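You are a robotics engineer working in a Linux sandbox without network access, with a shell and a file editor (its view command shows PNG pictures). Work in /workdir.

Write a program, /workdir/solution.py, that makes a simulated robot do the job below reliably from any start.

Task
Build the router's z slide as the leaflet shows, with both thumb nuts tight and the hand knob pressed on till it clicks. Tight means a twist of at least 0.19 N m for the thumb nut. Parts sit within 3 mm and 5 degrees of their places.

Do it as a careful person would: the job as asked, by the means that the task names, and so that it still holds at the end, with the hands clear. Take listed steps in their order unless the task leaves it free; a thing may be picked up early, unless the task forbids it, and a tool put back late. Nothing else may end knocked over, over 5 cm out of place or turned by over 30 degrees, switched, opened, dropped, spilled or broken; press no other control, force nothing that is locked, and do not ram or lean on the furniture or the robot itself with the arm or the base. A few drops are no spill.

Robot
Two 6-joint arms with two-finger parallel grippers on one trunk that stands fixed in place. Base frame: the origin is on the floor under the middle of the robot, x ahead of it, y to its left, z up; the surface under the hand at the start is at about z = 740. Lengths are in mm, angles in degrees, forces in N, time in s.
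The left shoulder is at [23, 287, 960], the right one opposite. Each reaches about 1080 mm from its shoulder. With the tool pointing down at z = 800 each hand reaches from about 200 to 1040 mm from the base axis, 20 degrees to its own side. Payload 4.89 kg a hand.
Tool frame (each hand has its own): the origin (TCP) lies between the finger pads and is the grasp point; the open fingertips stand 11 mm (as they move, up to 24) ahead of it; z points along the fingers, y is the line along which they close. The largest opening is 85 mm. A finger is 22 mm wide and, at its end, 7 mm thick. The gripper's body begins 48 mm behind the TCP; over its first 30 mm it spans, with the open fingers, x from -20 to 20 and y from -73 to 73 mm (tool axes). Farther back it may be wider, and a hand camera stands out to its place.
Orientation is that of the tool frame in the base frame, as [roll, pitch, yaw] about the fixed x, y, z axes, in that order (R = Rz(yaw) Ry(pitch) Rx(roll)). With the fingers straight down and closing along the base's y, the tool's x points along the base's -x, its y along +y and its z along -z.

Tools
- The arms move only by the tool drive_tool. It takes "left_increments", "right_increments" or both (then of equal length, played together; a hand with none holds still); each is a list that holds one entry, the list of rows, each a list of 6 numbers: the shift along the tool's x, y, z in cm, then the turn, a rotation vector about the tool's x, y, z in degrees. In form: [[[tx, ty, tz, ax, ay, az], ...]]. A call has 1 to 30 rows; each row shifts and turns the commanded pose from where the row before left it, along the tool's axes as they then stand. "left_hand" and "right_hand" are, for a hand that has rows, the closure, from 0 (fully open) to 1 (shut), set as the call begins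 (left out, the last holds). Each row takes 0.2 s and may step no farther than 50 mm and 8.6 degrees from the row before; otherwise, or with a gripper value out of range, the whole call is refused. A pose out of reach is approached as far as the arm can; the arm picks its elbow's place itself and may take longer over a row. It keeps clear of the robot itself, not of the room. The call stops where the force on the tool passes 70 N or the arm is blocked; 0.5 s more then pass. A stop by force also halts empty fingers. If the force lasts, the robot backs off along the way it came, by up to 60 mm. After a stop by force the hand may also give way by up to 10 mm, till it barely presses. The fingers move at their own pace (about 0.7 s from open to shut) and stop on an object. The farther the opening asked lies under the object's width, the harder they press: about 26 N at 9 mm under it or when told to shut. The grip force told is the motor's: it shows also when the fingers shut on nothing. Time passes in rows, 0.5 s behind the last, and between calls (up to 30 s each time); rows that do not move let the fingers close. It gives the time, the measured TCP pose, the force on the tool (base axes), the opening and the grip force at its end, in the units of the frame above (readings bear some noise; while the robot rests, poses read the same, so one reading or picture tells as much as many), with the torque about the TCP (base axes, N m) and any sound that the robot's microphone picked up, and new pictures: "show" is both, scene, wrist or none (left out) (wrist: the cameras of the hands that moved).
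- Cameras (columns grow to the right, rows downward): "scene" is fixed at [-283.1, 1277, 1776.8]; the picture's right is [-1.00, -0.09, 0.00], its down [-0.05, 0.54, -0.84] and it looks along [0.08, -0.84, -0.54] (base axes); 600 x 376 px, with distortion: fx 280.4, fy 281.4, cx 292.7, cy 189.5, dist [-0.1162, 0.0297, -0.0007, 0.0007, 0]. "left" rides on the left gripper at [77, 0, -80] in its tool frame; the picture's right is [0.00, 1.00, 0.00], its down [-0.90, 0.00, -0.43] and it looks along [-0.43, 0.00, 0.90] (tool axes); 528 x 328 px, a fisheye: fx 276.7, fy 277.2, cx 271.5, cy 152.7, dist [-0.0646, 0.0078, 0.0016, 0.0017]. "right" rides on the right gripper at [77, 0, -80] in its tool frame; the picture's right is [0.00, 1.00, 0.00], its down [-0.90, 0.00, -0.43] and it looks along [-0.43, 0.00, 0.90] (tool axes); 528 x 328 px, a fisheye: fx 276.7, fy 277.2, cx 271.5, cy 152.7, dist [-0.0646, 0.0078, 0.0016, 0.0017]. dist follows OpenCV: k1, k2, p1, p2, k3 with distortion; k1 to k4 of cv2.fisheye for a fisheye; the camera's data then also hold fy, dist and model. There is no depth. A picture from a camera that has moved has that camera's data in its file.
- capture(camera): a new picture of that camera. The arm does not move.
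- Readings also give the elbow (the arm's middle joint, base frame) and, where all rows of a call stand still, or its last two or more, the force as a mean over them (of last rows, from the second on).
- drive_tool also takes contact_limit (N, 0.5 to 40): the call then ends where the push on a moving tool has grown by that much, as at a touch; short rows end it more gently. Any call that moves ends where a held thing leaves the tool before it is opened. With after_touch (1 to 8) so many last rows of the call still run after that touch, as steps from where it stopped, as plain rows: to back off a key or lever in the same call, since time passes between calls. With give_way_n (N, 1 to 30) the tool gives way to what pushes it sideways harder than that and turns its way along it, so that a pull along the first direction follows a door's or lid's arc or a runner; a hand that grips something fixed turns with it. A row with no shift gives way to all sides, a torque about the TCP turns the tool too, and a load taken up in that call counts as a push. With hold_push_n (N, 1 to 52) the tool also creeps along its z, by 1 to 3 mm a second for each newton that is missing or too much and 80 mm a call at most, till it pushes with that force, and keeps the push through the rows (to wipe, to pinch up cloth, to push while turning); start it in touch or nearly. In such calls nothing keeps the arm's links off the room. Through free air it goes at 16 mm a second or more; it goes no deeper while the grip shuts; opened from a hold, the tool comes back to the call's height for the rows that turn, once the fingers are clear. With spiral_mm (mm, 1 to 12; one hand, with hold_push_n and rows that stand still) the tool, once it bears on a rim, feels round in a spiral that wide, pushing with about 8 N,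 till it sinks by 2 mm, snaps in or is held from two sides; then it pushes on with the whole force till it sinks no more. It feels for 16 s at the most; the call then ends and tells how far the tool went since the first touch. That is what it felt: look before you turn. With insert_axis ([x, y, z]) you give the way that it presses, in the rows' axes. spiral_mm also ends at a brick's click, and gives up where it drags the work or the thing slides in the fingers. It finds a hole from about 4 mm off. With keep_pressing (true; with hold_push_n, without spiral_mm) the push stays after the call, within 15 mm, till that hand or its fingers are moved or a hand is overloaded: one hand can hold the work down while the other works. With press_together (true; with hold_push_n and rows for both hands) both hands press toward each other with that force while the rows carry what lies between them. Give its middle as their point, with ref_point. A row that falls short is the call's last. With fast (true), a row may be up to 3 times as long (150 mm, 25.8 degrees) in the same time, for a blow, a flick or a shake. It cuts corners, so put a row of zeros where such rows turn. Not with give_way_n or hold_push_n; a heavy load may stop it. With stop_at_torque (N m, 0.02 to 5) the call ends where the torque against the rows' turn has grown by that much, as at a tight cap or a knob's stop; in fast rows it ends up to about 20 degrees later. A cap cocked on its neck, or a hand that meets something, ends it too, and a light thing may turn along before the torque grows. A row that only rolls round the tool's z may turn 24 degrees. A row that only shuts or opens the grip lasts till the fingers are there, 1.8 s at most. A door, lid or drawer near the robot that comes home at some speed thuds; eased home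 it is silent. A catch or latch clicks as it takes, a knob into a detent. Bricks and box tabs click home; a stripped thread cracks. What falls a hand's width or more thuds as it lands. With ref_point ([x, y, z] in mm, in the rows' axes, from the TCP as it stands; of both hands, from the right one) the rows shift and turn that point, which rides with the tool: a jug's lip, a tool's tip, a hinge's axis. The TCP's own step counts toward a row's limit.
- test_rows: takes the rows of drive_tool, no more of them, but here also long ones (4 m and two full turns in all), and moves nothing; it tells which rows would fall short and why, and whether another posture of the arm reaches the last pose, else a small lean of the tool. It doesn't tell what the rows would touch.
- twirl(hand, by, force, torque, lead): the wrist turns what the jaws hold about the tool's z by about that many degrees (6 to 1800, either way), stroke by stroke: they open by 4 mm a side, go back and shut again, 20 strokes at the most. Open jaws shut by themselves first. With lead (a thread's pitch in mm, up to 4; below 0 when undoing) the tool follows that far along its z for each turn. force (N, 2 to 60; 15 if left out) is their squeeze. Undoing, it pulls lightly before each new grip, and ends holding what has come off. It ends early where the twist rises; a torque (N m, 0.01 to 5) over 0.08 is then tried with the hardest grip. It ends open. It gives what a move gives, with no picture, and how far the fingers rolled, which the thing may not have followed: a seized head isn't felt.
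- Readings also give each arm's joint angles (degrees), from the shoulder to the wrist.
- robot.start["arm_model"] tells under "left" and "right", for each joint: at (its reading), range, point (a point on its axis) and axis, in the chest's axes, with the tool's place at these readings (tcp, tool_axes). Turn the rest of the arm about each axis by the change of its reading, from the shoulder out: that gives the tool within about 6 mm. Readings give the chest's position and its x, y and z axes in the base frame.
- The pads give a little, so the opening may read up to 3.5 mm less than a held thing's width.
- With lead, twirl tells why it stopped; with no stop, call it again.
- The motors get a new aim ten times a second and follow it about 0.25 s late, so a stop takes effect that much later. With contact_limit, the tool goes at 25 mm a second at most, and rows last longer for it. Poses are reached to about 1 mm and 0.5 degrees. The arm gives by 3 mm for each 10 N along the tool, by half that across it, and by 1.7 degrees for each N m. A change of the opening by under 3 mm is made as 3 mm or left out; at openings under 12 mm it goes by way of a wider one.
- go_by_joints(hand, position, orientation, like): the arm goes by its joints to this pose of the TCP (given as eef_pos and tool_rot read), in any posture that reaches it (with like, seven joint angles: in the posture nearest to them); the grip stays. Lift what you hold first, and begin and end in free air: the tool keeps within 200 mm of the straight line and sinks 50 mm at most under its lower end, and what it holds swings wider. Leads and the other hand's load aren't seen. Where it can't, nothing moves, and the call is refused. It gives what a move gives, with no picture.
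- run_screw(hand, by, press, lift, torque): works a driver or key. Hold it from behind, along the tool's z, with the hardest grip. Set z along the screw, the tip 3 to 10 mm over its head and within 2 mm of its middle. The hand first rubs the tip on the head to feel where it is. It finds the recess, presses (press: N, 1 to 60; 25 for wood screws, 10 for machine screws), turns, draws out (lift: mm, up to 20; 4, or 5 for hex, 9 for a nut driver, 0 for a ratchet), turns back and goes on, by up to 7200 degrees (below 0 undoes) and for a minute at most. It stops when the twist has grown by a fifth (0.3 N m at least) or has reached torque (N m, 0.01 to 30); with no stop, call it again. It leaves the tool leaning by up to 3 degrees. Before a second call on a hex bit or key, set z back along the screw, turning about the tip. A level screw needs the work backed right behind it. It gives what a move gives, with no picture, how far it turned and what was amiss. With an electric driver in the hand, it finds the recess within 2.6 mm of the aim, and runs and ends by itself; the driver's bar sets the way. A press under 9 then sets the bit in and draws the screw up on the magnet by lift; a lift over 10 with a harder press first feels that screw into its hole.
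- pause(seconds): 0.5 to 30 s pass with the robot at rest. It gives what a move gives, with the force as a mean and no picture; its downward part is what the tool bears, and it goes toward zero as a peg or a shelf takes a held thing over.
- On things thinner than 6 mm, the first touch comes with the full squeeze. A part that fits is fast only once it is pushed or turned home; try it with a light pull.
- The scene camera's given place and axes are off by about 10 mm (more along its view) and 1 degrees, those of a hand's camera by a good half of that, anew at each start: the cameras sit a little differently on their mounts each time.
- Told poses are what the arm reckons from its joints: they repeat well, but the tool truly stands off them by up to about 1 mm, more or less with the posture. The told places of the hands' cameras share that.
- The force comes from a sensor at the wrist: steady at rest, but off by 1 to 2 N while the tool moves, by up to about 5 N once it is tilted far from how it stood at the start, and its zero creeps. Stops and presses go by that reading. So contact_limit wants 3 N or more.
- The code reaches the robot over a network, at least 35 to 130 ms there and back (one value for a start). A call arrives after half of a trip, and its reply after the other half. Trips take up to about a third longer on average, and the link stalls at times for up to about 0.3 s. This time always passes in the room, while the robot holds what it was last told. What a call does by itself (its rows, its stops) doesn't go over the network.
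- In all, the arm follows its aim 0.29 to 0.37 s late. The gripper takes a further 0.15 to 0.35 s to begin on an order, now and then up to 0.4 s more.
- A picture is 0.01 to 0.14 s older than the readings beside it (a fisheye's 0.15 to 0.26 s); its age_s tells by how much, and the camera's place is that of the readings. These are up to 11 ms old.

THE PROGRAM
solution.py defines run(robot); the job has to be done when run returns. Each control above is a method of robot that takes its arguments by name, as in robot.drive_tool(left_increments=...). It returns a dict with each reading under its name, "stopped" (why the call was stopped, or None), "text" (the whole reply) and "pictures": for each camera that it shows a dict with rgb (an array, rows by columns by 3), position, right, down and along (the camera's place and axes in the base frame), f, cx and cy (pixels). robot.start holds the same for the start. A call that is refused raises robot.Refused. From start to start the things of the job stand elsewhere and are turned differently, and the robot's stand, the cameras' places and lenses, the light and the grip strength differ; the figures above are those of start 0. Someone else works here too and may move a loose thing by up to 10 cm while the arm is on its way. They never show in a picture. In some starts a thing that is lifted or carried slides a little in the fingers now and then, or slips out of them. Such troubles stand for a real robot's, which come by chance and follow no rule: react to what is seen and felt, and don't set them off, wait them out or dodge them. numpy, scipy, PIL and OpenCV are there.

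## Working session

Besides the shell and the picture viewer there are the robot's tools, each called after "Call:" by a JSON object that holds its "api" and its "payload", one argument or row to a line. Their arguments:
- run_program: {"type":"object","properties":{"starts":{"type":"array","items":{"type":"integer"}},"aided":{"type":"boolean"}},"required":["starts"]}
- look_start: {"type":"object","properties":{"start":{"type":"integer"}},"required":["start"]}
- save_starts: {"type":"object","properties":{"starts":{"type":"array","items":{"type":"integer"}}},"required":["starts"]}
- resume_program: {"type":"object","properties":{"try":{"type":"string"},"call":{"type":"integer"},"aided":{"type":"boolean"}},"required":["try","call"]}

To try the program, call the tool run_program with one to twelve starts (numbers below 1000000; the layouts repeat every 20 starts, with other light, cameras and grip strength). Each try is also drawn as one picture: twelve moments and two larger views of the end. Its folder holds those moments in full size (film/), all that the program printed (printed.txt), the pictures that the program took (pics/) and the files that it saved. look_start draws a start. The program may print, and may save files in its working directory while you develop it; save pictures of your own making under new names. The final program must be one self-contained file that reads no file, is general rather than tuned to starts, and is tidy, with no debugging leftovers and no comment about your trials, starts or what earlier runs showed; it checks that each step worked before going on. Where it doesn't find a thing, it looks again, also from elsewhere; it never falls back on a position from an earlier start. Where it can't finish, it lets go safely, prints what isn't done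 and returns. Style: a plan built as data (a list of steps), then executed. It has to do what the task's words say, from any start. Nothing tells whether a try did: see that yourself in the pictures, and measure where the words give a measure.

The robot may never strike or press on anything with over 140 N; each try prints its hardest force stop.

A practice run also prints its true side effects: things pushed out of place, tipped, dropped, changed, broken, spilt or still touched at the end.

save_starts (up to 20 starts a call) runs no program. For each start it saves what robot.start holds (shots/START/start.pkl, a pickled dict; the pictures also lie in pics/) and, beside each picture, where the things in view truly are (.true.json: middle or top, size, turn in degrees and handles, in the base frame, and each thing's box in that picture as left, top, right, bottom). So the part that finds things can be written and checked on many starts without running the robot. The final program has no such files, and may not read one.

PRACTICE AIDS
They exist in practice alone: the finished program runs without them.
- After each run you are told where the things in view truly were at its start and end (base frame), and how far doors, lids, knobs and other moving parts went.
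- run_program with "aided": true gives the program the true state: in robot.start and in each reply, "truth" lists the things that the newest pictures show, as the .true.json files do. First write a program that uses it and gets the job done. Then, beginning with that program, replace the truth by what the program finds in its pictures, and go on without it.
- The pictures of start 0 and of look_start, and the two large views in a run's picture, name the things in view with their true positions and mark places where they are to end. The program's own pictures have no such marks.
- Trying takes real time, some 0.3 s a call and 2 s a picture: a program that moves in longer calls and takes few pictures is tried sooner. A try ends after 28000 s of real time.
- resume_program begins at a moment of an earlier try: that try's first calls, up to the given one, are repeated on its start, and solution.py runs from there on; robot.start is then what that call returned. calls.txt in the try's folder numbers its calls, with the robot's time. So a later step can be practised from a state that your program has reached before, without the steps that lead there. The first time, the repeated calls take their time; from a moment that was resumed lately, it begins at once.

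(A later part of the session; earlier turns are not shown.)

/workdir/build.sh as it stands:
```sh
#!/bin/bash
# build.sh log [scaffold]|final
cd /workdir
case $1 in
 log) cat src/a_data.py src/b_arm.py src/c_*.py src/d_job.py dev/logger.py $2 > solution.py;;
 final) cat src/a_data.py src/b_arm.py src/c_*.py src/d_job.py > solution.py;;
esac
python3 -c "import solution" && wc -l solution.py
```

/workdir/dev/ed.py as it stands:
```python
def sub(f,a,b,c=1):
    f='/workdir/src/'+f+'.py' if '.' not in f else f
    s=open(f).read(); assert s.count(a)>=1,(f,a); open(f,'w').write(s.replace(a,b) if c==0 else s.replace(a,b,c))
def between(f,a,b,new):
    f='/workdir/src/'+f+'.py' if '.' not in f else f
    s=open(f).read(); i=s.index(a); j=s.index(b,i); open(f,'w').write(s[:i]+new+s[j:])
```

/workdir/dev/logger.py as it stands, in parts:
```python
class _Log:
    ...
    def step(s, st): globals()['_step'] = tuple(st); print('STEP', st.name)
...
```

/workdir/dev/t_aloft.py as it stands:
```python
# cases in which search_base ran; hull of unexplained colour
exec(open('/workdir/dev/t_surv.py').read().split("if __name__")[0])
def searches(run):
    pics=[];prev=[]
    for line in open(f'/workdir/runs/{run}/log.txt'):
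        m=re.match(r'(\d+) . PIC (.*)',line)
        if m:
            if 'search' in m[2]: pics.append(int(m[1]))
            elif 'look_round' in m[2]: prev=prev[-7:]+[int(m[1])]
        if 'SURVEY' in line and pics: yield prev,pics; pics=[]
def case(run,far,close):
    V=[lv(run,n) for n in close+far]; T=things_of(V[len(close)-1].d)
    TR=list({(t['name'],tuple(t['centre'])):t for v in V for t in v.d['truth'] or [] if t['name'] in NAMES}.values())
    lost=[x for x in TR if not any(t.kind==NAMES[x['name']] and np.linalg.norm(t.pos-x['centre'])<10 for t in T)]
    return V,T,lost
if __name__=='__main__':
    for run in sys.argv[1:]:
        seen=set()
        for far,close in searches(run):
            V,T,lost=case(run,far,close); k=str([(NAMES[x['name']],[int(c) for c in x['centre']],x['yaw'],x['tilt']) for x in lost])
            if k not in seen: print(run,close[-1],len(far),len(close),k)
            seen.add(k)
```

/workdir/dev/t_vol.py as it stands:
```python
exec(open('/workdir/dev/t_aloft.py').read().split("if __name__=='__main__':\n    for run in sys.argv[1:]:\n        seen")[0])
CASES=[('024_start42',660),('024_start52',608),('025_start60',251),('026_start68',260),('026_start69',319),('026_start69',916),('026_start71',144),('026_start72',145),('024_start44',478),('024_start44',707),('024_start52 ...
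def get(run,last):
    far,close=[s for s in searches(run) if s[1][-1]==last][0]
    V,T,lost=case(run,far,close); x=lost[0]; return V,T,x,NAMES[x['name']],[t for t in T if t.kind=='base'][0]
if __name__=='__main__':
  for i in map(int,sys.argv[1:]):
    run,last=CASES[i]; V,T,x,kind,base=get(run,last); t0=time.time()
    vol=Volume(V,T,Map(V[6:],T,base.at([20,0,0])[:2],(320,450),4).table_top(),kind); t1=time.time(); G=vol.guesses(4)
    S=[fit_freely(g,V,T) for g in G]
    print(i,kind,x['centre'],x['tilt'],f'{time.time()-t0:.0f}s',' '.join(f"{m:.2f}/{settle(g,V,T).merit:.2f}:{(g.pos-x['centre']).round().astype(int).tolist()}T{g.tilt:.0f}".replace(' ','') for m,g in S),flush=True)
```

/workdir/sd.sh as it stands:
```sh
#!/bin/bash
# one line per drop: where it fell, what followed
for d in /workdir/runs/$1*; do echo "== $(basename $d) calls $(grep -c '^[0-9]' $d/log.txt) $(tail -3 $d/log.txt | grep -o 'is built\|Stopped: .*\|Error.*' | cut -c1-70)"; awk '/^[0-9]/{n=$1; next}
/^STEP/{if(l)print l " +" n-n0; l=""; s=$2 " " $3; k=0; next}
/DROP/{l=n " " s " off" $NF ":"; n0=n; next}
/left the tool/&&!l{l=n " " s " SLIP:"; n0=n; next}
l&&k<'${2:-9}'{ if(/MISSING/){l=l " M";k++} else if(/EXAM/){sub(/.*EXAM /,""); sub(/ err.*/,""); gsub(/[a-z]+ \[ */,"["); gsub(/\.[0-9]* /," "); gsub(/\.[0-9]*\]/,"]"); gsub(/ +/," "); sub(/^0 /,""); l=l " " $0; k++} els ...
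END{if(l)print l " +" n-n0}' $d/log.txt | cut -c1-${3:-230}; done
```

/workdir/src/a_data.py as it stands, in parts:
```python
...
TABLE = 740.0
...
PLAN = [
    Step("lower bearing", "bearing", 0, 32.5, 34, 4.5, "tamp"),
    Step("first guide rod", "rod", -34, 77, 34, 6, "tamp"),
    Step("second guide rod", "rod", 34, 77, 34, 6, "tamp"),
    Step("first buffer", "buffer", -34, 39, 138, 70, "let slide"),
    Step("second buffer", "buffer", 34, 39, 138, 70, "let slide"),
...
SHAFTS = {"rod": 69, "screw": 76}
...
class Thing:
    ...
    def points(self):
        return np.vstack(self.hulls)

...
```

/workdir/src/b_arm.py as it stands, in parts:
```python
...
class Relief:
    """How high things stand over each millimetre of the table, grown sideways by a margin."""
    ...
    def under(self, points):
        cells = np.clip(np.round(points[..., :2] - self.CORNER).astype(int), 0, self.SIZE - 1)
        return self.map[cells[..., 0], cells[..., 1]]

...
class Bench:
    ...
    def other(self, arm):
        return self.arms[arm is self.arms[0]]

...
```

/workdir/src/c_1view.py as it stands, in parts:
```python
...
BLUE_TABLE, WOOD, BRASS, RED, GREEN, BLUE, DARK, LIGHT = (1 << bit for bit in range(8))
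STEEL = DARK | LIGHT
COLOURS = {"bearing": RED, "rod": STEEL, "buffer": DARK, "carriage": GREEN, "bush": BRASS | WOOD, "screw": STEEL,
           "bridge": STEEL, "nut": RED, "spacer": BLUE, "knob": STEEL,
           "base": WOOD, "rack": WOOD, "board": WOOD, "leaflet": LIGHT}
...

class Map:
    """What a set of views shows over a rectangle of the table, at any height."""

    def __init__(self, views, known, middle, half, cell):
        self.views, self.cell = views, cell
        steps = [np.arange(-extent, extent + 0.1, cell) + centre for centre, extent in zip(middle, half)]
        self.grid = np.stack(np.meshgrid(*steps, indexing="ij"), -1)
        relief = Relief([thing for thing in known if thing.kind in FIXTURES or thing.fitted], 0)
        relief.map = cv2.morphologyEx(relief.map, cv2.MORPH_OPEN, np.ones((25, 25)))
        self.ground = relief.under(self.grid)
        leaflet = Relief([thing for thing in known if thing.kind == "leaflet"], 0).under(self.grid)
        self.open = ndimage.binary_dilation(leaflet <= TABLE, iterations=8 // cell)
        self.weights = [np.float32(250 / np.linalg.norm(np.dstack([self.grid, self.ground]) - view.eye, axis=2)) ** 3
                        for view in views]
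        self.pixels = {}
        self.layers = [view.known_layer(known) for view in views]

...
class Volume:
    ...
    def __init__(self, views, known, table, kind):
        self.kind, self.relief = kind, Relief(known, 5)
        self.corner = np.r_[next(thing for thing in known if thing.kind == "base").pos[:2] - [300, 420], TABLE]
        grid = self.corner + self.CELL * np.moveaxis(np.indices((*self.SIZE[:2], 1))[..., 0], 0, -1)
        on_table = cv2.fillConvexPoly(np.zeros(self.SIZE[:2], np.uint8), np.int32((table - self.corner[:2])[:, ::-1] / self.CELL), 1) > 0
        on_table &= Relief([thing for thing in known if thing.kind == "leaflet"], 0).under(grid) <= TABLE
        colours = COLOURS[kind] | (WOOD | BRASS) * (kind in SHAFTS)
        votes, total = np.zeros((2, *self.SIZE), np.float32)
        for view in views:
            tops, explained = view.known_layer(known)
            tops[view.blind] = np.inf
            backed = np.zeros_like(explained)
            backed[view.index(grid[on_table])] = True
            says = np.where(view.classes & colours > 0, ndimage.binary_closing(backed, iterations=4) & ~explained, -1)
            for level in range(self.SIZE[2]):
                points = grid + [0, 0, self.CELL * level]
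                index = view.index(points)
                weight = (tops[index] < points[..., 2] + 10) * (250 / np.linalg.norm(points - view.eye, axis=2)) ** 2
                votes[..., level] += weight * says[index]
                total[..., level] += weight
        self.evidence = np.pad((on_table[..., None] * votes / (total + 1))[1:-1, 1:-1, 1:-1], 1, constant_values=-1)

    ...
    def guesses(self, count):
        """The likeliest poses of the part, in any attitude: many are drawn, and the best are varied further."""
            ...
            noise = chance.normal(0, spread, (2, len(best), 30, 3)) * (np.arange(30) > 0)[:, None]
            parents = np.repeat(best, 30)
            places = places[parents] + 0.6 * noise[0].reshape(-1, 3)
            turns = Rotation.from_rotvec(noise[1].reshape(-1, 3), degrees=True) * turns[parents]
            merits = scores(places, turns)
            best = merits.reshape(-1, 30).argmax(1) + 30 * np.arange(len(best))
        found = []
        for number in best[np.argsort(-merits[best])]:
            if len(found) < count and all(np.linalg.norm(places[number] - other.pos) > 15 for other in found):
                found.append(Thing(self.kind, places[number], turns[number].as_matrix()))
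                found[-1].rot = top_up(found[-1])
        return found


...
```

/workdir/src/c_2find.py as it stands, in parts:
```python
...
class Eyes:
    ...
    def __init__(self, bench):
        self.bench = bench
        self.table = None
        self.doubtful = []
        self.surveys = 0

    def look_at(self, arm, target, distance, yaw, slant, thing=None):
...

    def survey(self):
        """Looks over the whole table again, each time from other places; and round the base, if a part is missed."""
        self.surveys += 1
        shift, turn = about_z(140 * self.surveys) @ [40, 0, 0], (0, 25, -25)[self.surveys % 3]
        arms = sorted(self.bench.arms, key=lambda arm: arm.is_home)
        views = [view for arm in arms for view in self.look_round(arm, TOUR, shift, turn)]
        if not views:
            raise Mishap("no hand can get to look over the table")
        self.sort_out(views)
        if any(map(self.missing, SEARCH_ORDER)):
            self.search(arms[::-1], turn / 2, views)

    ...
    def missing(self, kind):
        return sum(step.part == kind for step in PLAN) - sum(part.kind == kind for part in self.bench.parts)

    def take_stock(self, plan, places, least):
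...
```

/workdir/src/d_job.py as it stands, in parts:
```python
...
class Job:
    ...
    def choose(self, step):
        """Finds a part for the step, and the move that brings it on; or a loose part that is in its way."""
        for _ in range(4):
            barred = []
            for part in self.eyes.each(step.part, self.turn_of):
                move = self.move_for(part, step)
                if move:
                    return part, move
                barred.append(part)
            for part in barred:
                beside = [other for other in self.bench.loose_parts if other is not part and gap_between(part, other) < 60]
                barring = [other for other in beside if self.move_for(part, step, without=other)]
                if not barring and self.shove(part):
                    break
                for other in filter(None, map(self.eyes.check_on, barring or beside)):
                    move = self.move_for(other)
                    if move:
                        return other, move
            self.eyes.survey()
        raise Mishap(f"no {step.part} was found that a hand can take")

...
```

View /workdir/v/a.png

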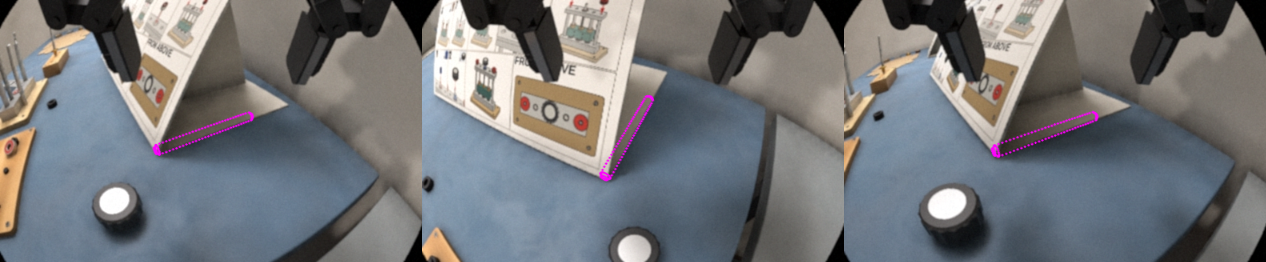

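```bash
cd /workdir && PYTHONPATH=dev python3 - <<'E'
from ed import *
sub('c_1view','''        leaflet = Relief([thing for thing in known if thing.kind == "leaflet"], 0).under(self.grid)
        self.open = ndimage.binary_dilation(leaflet <= TABLE, iterations=8 // cell)
''','''        self.open = clear_of_leaflet(np.dstack([self.grid, self.ground]), known)
''')
sub('c_1view','''        on_table &= Relief([thing for thing in known if thing.kind == "leaflet"], 0).under(grid) <= TABLE
        colours = COLOURS[kind] | (WOOD | BRASS) * (kind in SHAFTS)
''','''        on_table &= clear_of_leaflet(grid, known)
        colours, mirrored = COLOURS[kind] | BRASS * (kind == "screw"), WOOD * (COLOURS[kind] == STEEL)
''')
sub('c_1view','''            says = np.where(view.classes & colours > 0, ndimage.binary_closing(backed, iterations=4) & ~explained, -1)
''','''            telling = (view.classes & colours > 0) & ndimage.binary_closing(backed, iterations=4) & ~explained
            says = np.where(view.classes & (colours | mirrored) > 0, telling, -1)
''')
sub('c_1view','''class Map:''','''def clear_of_leaflet(points, known):
    """Which of the points lie before the leaflet or well beside it."""
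    clear = np.ones(points.shape[:-1], bool)
    for thing in known:
        if thing.kind == "leaflet":
            local = (points - thing.pos) @ thing.rot
            clear &= (local[..., 0] < 8) | (np.abs(local[..., 1]) > 230)
    return clear


class Map:''')
sub('c_1view','''            if len(found) < count and all(np.linalg.norm(places[number] - other.pos) > 15 for other in found):''',
'''            if len(found) < count and all(np.linalg.norm(places[number] - other.pos) > 25 for other in found):''')
sub('c_2find','.guesses(4)','.guesses(5)')
sub('c_2find','''        self.doubtful = []
        self.surveys''','''        self.doubtful = []
        self.wanted = Counter(step.part for step in PLAN)
        self.surveys''')
sub('c_2find','''        return sum(step.part == kind for step in PLAN) - sum(part.kind == kind for part in self.bench.parts)
''','''        return max(self.wanted[kind] - sum(part.kind == kind for part in self.bench.parts), 0)

    def want(self, kind, extra):
        """Sets how many more of a kind are looked for than there should be, in case a listed one is something else."""
        self.wanted[kind] = sum(step.part == kind for step in PLAN) + extra
''')
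sub('d_job','''        for _ in range(4):
            barred = []
''','''        for round_ in range(4):
            barred = []
''')
sub('d_job','''                        return other, move
            self.eyes.survey()
''','''                        return other, move
            self.eyes.survey(extra=[step.part] * (len(barred) if round_ else 0))
''')
sub('c_2find','''

    def want(self, kind, extra):
        """Sets how many more of a kind are looked for than there should be, in case a listed one is something else."""
        self.wanted[kind] = sum(step.part == kind for step in PLAN) + extra
''','''
''')
sub('c_2find','''    def survey(self):
        """Looks over the whole table again, each time from other places; and round the base, if a part is missed."""
        self.surveys += 1
''','''    def survey(self, extra=()):
        """Looks over the whole table again, each time from other places; and round the base, if a part is missed.

        extra names kinds of which one more is looked for, since a listed one may be something else.
        """
        self.wanted = Counter([*(step.part for step in PLAN), *extra])
        self.surveys += 1
''')
E
cd dev; sed -i 's/guesses(4)/guesses(5)/; s/for m,g in S)/for m,g in sorted(S,key=lambda s:-s[0])[:3])/' t_vol.py; export OMP_NUM_THREADS=1; (python3 t_vol.py 0 1 2 3 4 5 12 & python3 t_vol.py 6 7 8 9 10 11 13; wait) | sort -n | cut -c1-140
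```

```text
0 bridge [704.0, -1.0, 896.0] 33 17s 0.53/0.58:[0,-1,0]T146 0.22/0.23:[11,19,-33]T109 0.17/0.20:[17,-10,-27]T79
1 bridge [597.0, 0.0, 823.0] 0 20s 0.57/0.67:[0,-1,1]T1 0.12/0.13:[22,-16,-24]T153 0.10/0.10:[10,48,-29]T41
2 buffer [793.0, -7.0, 781.0] 180 7s 0.42/0.52:[-1,2,0]T2
3 rod [733.0, 34.0, 835.0] 0 8s 0.46/0.53:[0,0,1]T0 0.07/0.09:[90,225,-87]T84
4 carriage [648.0, 48.0, 766.0] 99 13s 0.55/0.58:[1,0,0]T82 0.22/0.23:[-3,20,1]T82 0.15/0.17:[9,-21,-1]T98
5 screw [655.0, 119.0, 758.0] 88 32s 0.38/0.45:[0,1,-1]T89 0.38/0.46:[0,1,-1]T89 0.14/0.15:[41,-23,-2]T89
6 rod [772.0, 17.0, 813.0] 0 12s 0.50/0.58:[0,-1,1]T0 0.02/0.01:[-71,74,-64]T94 0.01/0.00:[-71,44,-63]T93
7 rod [635.0, -32.0, 813.0] 0 15s 0.58/0.68:[0,1,-2]T1 0.10/0.09:[-32,68,-49]T36 0.07/0.07:[-24,-267,-68]T90
8 carriage [413.0, 161.0, 764.0] 168 12s 0.66/0.73:[0,0,-1]T12 0.12/0.16:[-19,10,-3]T15 0.07/0.06:[-21,54,-4]T144
9 bridge [819.0, 109.0, 747.0] 180 22s 0.56/0.65:[-1,1,1]T1 0.25/0.21:[44,-15,12]T88 0.23/0.22:[47,-72,6]T18
10 buffer [471.0, -69.0, 750.0] 90 7s 0.35/0.35:[-1,0,0]T90
11 screw [826.0, -57.0, 749.0] 95 31s 0.46/0.48:[0,-1,1]T95 0.38/0.48:[0,-1,1]T95 0.27/0.33:[-8,44,4]T87
12 rod [733.0, 34.0, 835.0] 0 14s 0.48/0.58:[-1,0,2]T0 0.13/0.17:[-2,-1,17]T28 0.06/0.04:[26,-334,-90]T90
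13 rod [733.0, 34.0, 835.0] 0 15s 0.55/0.58:[0,0,1]T0 0.30/0.35:[6,-2,-6]T8 0.13/0.16:[-1,2,55]T26
```

```bash
cd /workdir; (cat dev/s_drop2.py; echo "_SEED, _P, _FAR, _KINDS = 0, 0.75, 70, ('bearing','screw','bridge','nut','spacer','knob')") > /tmp/s.py; ./build.sh log /tmp/s.py
```

```text
2064 solution.py
```

Call:
{"api": "run_program", "payload": {
  "starts": [74,75,76,77,78,79],
  "aided": true
}}

```text
start 74: the program ran to its end; ended at 3467 s after 1482 calls; force stops 0; side effects: none; picture: runs/029_start74/film.png
truly, at the start (base frame, mm): ball bearing middle [701.0, -99.0, 752.0], turned -82.0 degrees; guide rod middle [745.0, 370.0, 809.0], turned -90.0 degrees; rubber buffer middle [594.0, 22.0, 745.0], turned 81.0 degrees; flanged bush middle [855.0, -63.0, 757.0], turned 49.0 degrees; ball bearing middle [704.0, -57.0, 752.0], turned -84.0 degrees; guide rod middle [745.0, 260.0, 809.0], turned -90.0 degrees; rubber buffer middle [775.0, -2.0, 745.0], turned 92.0 degrees; flanged bush middle [589.0, -26.0, 757.0], turned -17.0 degrees; carriage middle [509.0, 252.0, 754.0], turned -120.0 degrees; lead screw middle [745.0, 315.0, 816.0], turned -90.0 degrees; top bridge middle [638.0, 273.0, 747.0], turned 96.0 degrees; spacer middle [525.0, -46.0, 745.0], turned -29.0 degrees; thumb nut middle [588.0, -234.0, 748.0], turned 116.0 degrees; thumb nut middle [492.0, 167.0, 748.0], turned 103.0 degrees; hand knob middle [521.0, -179.0, 750.0], turned -44.0 degrees; slide leaflet middle [952.0, 215.0, 873.0], turned -77.0 degrees
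truly, at the end (base frame, mm): ball bearing middle [695.0, 100.0, 878.0], turned -12.0 degrees; guide rod middle [695.0, 134.0, 817.0], turned -157.0 degrees; rubber buffer middle [695.0, 66.0, 779.0], turned 29.0 degrees; flanged bush middle [695.0, 134.0, 803.0], turned 131.0 degrees; guide rod middle [695.0, 66.0, 817.0], turned -158.0 degrees; flanged bush middle [695.0, 66.0, 803.0], turned 59.0 degrees; carriage middle [695.0, 99.0, 798.0], turned -90.0 degrees; lead screw middle [695.0, 100.0, 837.0], turned -92.0 degrees; top bridge middle [695.0, 100.0, 873.0], turned 90.0 degrees; spacer middle [665.0, 91.0, 757.0], turned -30.0 degrees; thumb nut middle [695.0, 162.0, 887.0], turned 93.0 degrees; thumb nut middle [695.0, 38.0, 887.0], turned -39.0 degrees; hand knob middle [521.0, -179.0, 750.0], turned -44.0 degrees; motor terminal middle [670.0, -649.0, 761.0], turned -90.0 degrees; flat box lid flap middle [670.0, 670.0, 741.0], turned to 0.0 degrees (shut 90.0, open 0.0); motor terminal middle [670.0, -695.0, 761.0], turned -90.0 degrees
truly, parts that move: flat box lid flap turns from 90 (shut) to 0 (open) degrees: 0 at the start, 0 to 0 on the way, 0 at the end; flat box right lid wing turns from 90 (shut) to 0 (open) degrees: 0 at the start, 0 to 0 on the way, 0 at the end; flat box left lid wing turns from 90 (shut) to 0 (open) degrees: 0 at the start, 0 to 0 on the way, 0 at the end

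start 75: the program ran to its end; ended at 2518 s after 940 calls; force stops 0; side effects: none; picture: runs/029_start75/film.png
truly, at the start (base frame, mm): ball bearing middle [775.0, -103.0, 752.0], turned -80.0 degrees; guide rod middle [795.0, 370.0, 809.0], turned -90.0 degrees; rubber buffer middle [585.0, -101.0, 745.0], turned 166.0 degrees; flanged bush middle [632.0, 110.0, 757.0], turned 9.0 degrees; ball bearing middle [734.0, -103.0, 754.0], turned -104.0 degrees; guide rod middle [795.0, 260.0, 809.0], turned -90.0 degrees; rubber buffer middle [766.0, -247.0, 745.0], turned -7.0 degrees; flanged bush middle [636.0, 28.0, 757.0], turned -72.0 degrees; carriage middle [661.0, 327.0, 754.0], turned 72.0 degrees; lead screw middle [795.0, 315.0, 816.0], turned -90.0 degrees; top bridge middle [601.0, 213.0, 747.0], turned 177.0 degrees; spacer middle [562.0, -21.0, 745.0], turned -156.0 degrees; thumb nut middle [806.0, 164.0, 748.0], turned 159.0 degrees; thumb nut middle [751.0, -14.0, 748.0], turned -33.0 degrees; hand knob middle [573.0, 104.0, 750.0], turned -14.0 degrees
truly, at the end (base frame, mm): ball bearing middle [746.0, 100.0, 878.0], turned -6.0 degrees; guide rod middle [745.0, 66.0, 817.0], turned -165.0 degrees; rubber buffer middle [745.0, 65.0, 779.0], turned -113.0 degrees; flanged bush middle [745.0, 66.0, 803.0], turned 92.0 degrees; guide rod middle [745.0, 134.0, 817.0], turned -46.0 degrees; flanged bush middle [745.0, 134.0, 803.0], turned -156.0 degrees; carriage middle [745.0, 100.0, 798.0], turned 91.0 degrees; lead screw middle [746.0, 100.0, 837.0], turned -90.0 degrees; top bridge middle [746.0, 100.0, 873.0], turned 90.0 degrees; spacer middle [746.0, 99.0, 887.0], turned -124.0 degrees; thumb nut middle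 [745.0, 162.0, 887.0], turned 24.0 degrees; thumb nut middle [745.0, 38.0, 887.0], turned -76.0 degrees; hand knob middle [746.0, 99.0, 902.0], turned -73.0 degrees; motor terminal middle [720.0, -649.0, 761.0], turned -90.0 degrees
truly, parts that move: flat box lid flap turns from 90 (shut) to 0 (open) degrees: 0 at the start, 0 to 0 on the way, 0 at the end; flat box right lid wing turns from 90 (shut) to 0 (open) degrees: 0 at the start, 0 to 0 on the way, 0 at the end; flat box lid turns from 90 (shut) to 0 (open) degrees: 0 at the start, 0 to 0 on the way, 0 at the end; flat box left lid wing turns from 90 (shut) to 0 (open) degrees: 0 at the start, 0 to 0 on the way, 0 at the end

start 76: the program ran to its end; ended at 3250 s after 1358 calls; force stops 0; side effects: none; picture: runs/029_start76/film.png
truly, at the start (base frame, mm): ball bearing middle [737.0, -204.0, 754.0], turned -75.0 degrees; guide rod middle [745.0, 270.0, 809.0], turned -90.0 degrees; rubber buffer middle [463.0, -142.0, 745.0], turned 12.0 degrees; flanged bush middle [528.0, -145.0, 757.0], turned 173.0 degrees; ball bearing middle [697.0, -161.0, 755.0], turned -91.0 degrees; guide rod middle [745.0, 160.0, 809.0], turned -90.0 degrees; rubber buffer middle [808.0, -133.0, 745.0], turned 134.0 degrees; flanged bush middle [572.0, -194.0, 757.0], turned -58.0 degrees; carriage middle [560.0, -11.0, 754.0], turned -102.0 degrees; lead screw middle [745.0, 215.0, 816.0], turned -90.0 degrees; top bridge middle [826.0, 173.0, 747.0], turned 99.0 degrees; spacer middle [807.0, -89.0, 745.0], turned -46.0 degrees; thumb nut middle [607.0, -138.0, 748.0], turned 175.0 degrees; hand knob middle [522.0, -235.0, 750.0], turned 179.0 degrees
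truly, at the end (base frame, mm): ball bearing middle [695.0, 0.0, 878.0], turned 113.0 degrees; guide rod middle [695.0, 34.0, 817.0], turned -153.0 degrees; flanged bush middle [695.0, -34.0, 803.0], turned -113.0 degrees; guide rod middle [695.0, -34.0, 817.0], turned -21.0 degrees; flanged bush middle [695.0, 34.0, 803.0], turned 17.0 degrees; carriage middle [695.0, 0.0, 798.0], turned -90.0 degrees; lead screw middle [695.0, 0.0, 837.0], turned -88.0 degrees; top bridge middle [695.0, -1.0, 873.0], turned 90.0 degrees; spacer middle [695.0, 0.0, 887.0], turned -8.0 degrees; thumb nut middle [695.0, 62.0, 887.0], turned 80.0 degrees; thumb nut middle [695.0, -62.0, 887.0], turned 99.0 degrees; hand knob middle [695.0, 0.0, 902.0], turned -92.0 degrees; flat box right lid wing middle [568.0, 664.0, 741.0], turned to 0.0 degrees (shut 90.0, open 0.0); flat box lid flap middle [670.0, 570.0, 741.0], turned to 0.0 degrees (shut 90.0, open 0.0); flat box lid middle [670.0, 667.0, 741.0], turned to 0.0 degrees (shut 90.0, open 0.0)
truly, parts that move: flat box right lid wing turns from 90 (shut) to 0 (open) degrees: 0 at the start, 0 to 0 on the way, 0 at the end; flat box lid flap turns from 90 (shut) to 0 (open) degrees: 0 at the start, 0 to 0 on the way, 0 at the end; flat box lid turns from 90 (shut) to 0 (open) degrees: 0 at the start, 0 to 0 on the way, 0 at the end; flat box right back ear turns from 90 (shut) to 0 (open) degrees: 0 at the start, 0 to 0 on the way, 0 at the end; flat box left lid wing turns from 90 (shut) to 0 (open) degrees: 0 at the start, 0 to 0 on the way, 0 at the end

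start 77: the program ran to its end; ended at 4277 s after 1661 calls; force stops 0; side effects: slide wheel on the floor; picture: runs/029_start77/film.png
truly, at the start (base frame, mm): ball bearing middle [699.0, -117.0, 752.0], turned -97.0 degrees; guide rod middle [745.0, 320.0, 809.0], turned -90.0 degrees; rubber buffer middle [807.0, -229.0, 745.0], turned 54.0 degrees; flanged bush middle [535.0, -147.0, 757.0], turned 71.0 degrees; ball bearing middle [740.0, -110.0, 760.0], turned -90.0 degrees; guide rod middle [745.0, 210.0, 809.0], turned -90.0 degrees; rubber buffer middle [580.0, 114.0, 745.0], turned -135.0 degrees; flanged bush middle [630.0, 28.0, 757.0], turned 63.0 degrees; carriage middle [869.0, 233.0, 754.0], turned 28.0 degrees; lead screw middle [745.0, 265.0, 816.0], turned -90.0 degrees; top bridge middle [597.0, 205.0, 747.0], turned -17.0 degrees; spacer middle [775.0, -56.0, 745.0], turned -178.0 degrees; thumb nut middle [534.0, 84.0, 748.0], turned -5.0 degrees; thumb nut middle [775.0, -12.0, 748.0], turned 119.0 degrees; hand knob middle [508.0, 22.0, 750.0], turned -65.0 degrees
truly, at the end (base frame, mm): ball bearing middle [695.0, 50.0, 878.0], turned -22.0 degrees; guide rod middle [695.0, 84.0, 817.0], turned -158.0 degrees; flanged bush middle [695.0, 83.0, 803.0], turned 148.0 degrees; guide rod middle [695.0, 16.0, 817.0], turned -22.0 degrees; flanged bush middle [695.0, 16.0, 803.0], turned -12.0 degrees; carriage middle [695.0, 49.0, 798.0], turned 90.0 degrees; lead screw middle [695.0, 50.0, 837.0], turned -19.0 degrees; top bridge middle [696.0, 49.0, 873.0], turned -90.0 degrees; spacer middle [695.0, 49.0, 887.0], turned 172.0 degrees; thumb nut middle [695.0, 112.0, 887.0], turned -104.0 degrees; thumb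 nut middle [695.0, -12.0, 887.0], turned 86.0 degrees; hand knob middle [463.0, -78.0, 10.0], turned -177.0 degrees; flat box right lid wing middle [568.0, 714.0, 741.0], turned to 0.0 degrees (shut 90.0, open 0.0); flat box lid flap middle [670.0, 620.0, 741.0], turned to 0.0 degrees (shut 90.0, open 0.0); flat box lid middle [670.0, 717.0, 741.0], turned to 0.0 degrees (shut 90.0, open 0.0)
truly, parts that move: flat box right lid wing turns from 90 (shut) to 0 (open) degrees: 0 at the start, 0 to 0 on the way, 0 at the end; flat box lid flap turns from 90 (shut) to 0 (open) degrees: 0 at the start, 0 to 0 on the way, 0 at the end; flat box lid turns from 90 (shut) to 0 (open) degrees: 0 at the start, 0 to 0 on the way, 0 at the end; flat box left lid wing turns from 90 (shut) to 0 (open) degrees: 0 at the start, 0 to 0 on the way, 0 at the end; flat box left back ear turns from 90 (shut) to 0 (open) degrees: 0 at the start, 0 to 0 on the way, 0 at the end

start 78: the program ran to its end; ended at 3438 s after 1404 calls; force stops 0; side effects: none; picture: runs/029_start78/film.png
truly, at the start (base frame, mm): ball bearing middle [782.0, -187.0, 752.0], turned -89.0 degrees; guide rod middle [845.0, 270.0, 809.0], turned -90.0 degrees; rubber buffer middle [737.0, -144.0, 745.0], turned 96.0 degrees; flanged bush middle [692.0, -145.0, 757.0], turned -37.0 degrees; ball bearing middle [830.0, -179.0, 752.0], turned -86.0 degrees; guide rod middle [845.0, 160.0, 809.0], turned -90.0 degrees; rubber buffer middle [648.0, -71.0, 745.0], turned -81.0 degrees; flanged bush middle [913.0, -171.0, 757.0], turned 79.0 degrees; carriage middle [641.0, 217.0, 754.0], turned -94.0 degrees; lead screw middle [845.0, 215.0, 816.0], turned -90.0 degrees; top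 bridge middle [742.0, 142.0, 747.0], turned 66.0 degrees; spacer middle [1010.0, -296.0, 745.0], turned 76.0 degrees; thumb nut middle [723.0, -326.0, 748.0], turned -86.0 degrees; thumb nut middle [902.0, -249.0, 748.0], turned -6.0 degrees; hand knob middle [687.0, -257.0, 750.0], turned -72.0 degrees
truly, at the end (base frame, mm): guide rod middle [795.0, 34.0, 817.0], turned -12.0 degrees; flanged bush middle [795.0, -34.0, 803.0], turned 38.0 degrees; ball bearing middle [795.0, 0.0, 878.0], turned 125.0 degrees; guide rod middle [795.0, -34.0, 817.0], turned -155.0 degrees; flanged bush middle [795.0, 34.0, 803.0], turned 101.0 degrees; carriage middle [795.0, 0.0, 798.0], turned -89.0 degrees; lead screw middle [795.0, 0.0, 837.0], turned -121.0 degrees; top bridge middle [796.0, 0.0, 873.0], turned 90.0 degrees; spacer middle [1010.0, -296.0, 745.0], turned 76.0 degrees; thumb nut middle [646.0, -43.0, 748.0], turned 61.0 degrees; thumb nut middle [795.0, -62.0, 887.0], turned 28.0 degrees; hand knob middle [687.0, -257.0, 750.0], turned -72.0 degrees; flat box right lid wing middle [668.0, 664.0, 741.0], turned to 0.0 degrees (shut 90.0, open 0.0)
truly, parts that move: flat box right lid wing turns from 90 (shut) to 0 (open) degrees: 0 at the start, 0 to 0 on the way, 0 at the end; flat box lid flap turns from 90 (shut) to 0 (open) degrees: 0 at the start, 0 to 0 on the way, 0 at the end; flat box left lid wing turns from 90 (shut) to 0 (open) degrees: 0 at the start, 0 to 0 on the way, 0 at the end

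start 79: the program ran to its end; ended at 3230 s after 1243 calls; force stops 0; side effects: none; picture: runs/029_start79/film.png
truly, at the start (base frame, mm): ball bearing middle [738.0, -148.0, 752.0], turned -96.0 degrees; guide rod middle [795.0, 320.0, 809.0], turned -90.0 degrees; rubber buffer middle [586.0, -119.0, 745.0], turned -79.0 degrees; flanged bush middle [555.0, -293.0, 757.0], turned -160.0 degrees; ball bearing middle [783.0, -156.0, 754.0], turned -74.0 degrees; guide rod middle [795.0, 210.0, 809.0], turned -90.0 degrees; rubber buffer middle [752.0, -67.0, 745.0], turned -60.0 degrees; flanged bush middle [599.0, -171.0, 757.0], turned -83.0 degrees; carriage middle [857.0, 96.0, 754.0], turned 94.0 degrees; lead screw middle [795.0, 265.0, 816.0], turned -90.0 degrees; top bridge middle [637.0, 348.0, 747.0], turned -32.0 degrees; spacer middle [603.0, 138.0, 745.0], turned 34.0 degrees; thumb nut middle [828.0, 11.0, 748.0], turned 10.0 degrees; thumb nut middle [664.0, -174.0, 748.0], turned -137.0 degrees; hand knob middle [688.0, 164.0, 750.0], turned -142.0 degrees
truly, at the end (base frame, mm): guide rod middle [745.0, 84.0, 817.0], turned -157.0 degrees; flanged bush middle [745.0, 84.0, 803.0], turned -79.0 degrees; ball bearing middle [745.0, 50.0, 878.0], turned -50.0 degrees; guide rod middle [745.0, 16.0, 817.0], turned -158.0 degrees; flanged bush middle [745.0, 16.0, 803.0], turned -8.0 degrees; carriage middle [745.0, 49.0, 798.0], turned 90.0 degrees; lead screw middle [745.0, 50.0, 837.0], turned -85.0 degrees; top bridge middle [745.0, 50.0, 873.0], turned -90.0 degrees; spacer middle [745.0, 50.0, 887.0], turned -92.0 degrees; thumb nut middle [745.0, 112.0, 887.0], turned -91.0 degrees; thumb nut middle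 [745.0, -12.0, 887.0], turned -96.0 degrees; hand knob middle [745.0, 50.0, 902.0], turned -167.0 degrees; flat box right lid wing middle [618.0, 714.0, 741.0], turned to 0.0 degrees (shut 90.0, open 0.0); flat box lid flap middle [720.0, 620.0, 741.0], turned to 0.0 degrees (shut 90.0, open 0.0)
truly, parts that move: flat box right lid wing turns from 90 (shut) to 0 (open) degrees: 0 at the start, 0 to 0 on the way, 0 at the end; flat box lid flap turns from 90 (shut) to 0 (open) degrees: 0 at the start, 0 to 0 on the way, 0 at the end; flat box lid turns from 90 (shut) to 0 (open) degrees: 0 at the start, 0 to 0 on the way, 0 at the end; flat box left lid wing turns from 90 (shut) to 0 (open) degrees: 0 at the start, 0 to 0 on the way, 0 at the end
```

```bash
cd /workdir; ./sd.sh 029
```

```text
== 029_start74 calls 1482 Stopped: too many tries. Not done: spacer, hand knob.
62 lower bearing off9: seat1.3 seat-0.0 +20
195 second buffer SLIP: [763 20 745 ] T0/0 seat0.0 +62
419 lead screw off0: seat0.2 seat-0.2 +17
524 first thumb off55: [647 65 759] T0/0 relay [534 99 747] T0/0 seat-5.7 +87
629 second thumb SLIP: [624 8 747] T180/180 relay <the jaws do not hold the nut> [625 9 747] T180/180 relay <the jaws do not hold the nut> [627 8 747] T180/180 relay <the jaws do not hold the nut> +266
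915 spacer  off27: [663 90 757 ] T0/0 NOMOVE shove0 [663 90 757 ] T0/0 NOMOVE shove0 [663 90 757 ] T0/0 NOMOVE shove0 +567
== 029_start75 calls 940 is built
87  SLIP: +20
160 first guide SLIP: [793 368 809 ] T1/0 seat-0.1 +61
481 top bridge off12: [622 85 747] T0/0 seat0.2 +61
621 first thumb off23: [726 50 887] T0/0 seat-6.0 +62
706 second thumb off36: [644 120 747] T180/180 relay [542 228 753] T90/90 relay [543 228 747] T2/0 seat-6.0 +118
844 spacer  off62: [517 67 745 ] T0/180 seat-0.2 +61
923 hand knob off1: seat0.4 seat0.1 <The z slide is built.> +17
== 029_start76 calls 1358 is built
62 lower bearing off69: [638 -45 749 ] T28/145 seat1.5 +66
421 lead screw off0: seat1.8 seat-0.2 +17
456 top bridge off22: [857 -24 747 ] T0/0 seat0.0 +61
536 upper bearing off4: [703 -21 884] T3/180 seat0.9 +56
610 first thumb off21: [900 -58 750] T48/50 NOMOVE [594 -240 753 ] T90/90 relay [536 -0 747 ] T2/0 seat-5.7 +109
765 second thumb off62: [603 -2 747] T180/180 relay <the jaws do not hold the nut> [603 -2 747] T180/180 relay <the jaws do not hold the nut> [605 -2 747] T180/180 relay <the jaws do not hold the nut> +416
1200 spacer  off32: [737 -18 757 ] T0/0 seat0.8 +65
1284 hand knob off24: M M [680 -18 892 ] T12/15 seat-0.8 <The z slide is built.> +74
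== 029_start77 calls 1661 Stopped: too many tries. Not done: hand knob.
62 lower bearing off45: [662 19 755] T0/0 seat1.6 +67
378 lead screw off61: [767 129 749] T94/94 relay [535 -111 749] T94/94 seat0.2 +102
498 top bridge off10: [485 28 747 ] T0/0 seat0.5 +60
648 second thumb off1: seat1.1 seat-5.3 +22
690 spacer  off41: [788 18 745 ] T0/0 seat1.5 +60
== 029_start78 calls 1404 Stopped: too many tries. Not done: second thumb nut, spacer, hand knob
62 lower bearing off41: [753 -19 756] T2/0 <stopped in row 29 (right hand): the held thin> [782 -187 751] T3/0 seat0.3 +114
397 second bush SLIP: [883 -105 749] T83/83 relay [594 26 749] T83/83 relay [593 29 757] T0/0 seat0.4 +120
533 lead screw off57: [720 -84 749] T95/95 <stopped in row 12 (right hand): the held thin> M M [748 -146 751] T89/88 NOMOVE [736 -114 773] T33/88 [743 -100 749 ] T97/88 [750 -99 743] T90/88 +220
772 top bridge off35: [674 -7 747 ] T0/0 seat0.3 +62
852 upper bearing off3: [776 -10 883] T0/180 seat1.4 +59
969 second thumb off9: [644 -44 747] T180/180 relay <the jaws do not hold the nut> [643 -44 747] T180/180 relay <the jaws do not hold the nut> [642 -43 747] T180/180 relay <the jaws do not hold the nut> +435
== 029_start79 calls 1243 is built
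62 lower bearing off68: [680 11 744] T0/0 seat1.1 +67
386 lead screw off49: [887 51 749] T94/95 relay [580 20 749] T94/94 seat-0.9 +101
542 upper bearing off26: [750 24 883] T3/0 seat0.1 +56
619 first thumb off50: [664 -173 747] T0/0 seat-5.6 +66
860 second thumb off40: [711 5 759] T0/0 relay [582 20 747] T0/0 seat-5.6 +86
964 spacer  off26: [539 64 745 ] T0/0 seat-0.5 +60
1042 hand knob off12: M M [733 78 767] T6/34 M M [991 -330 763] T61/34 [734 70 892] T10/34 [732 64 896] T11/34 M +201
```

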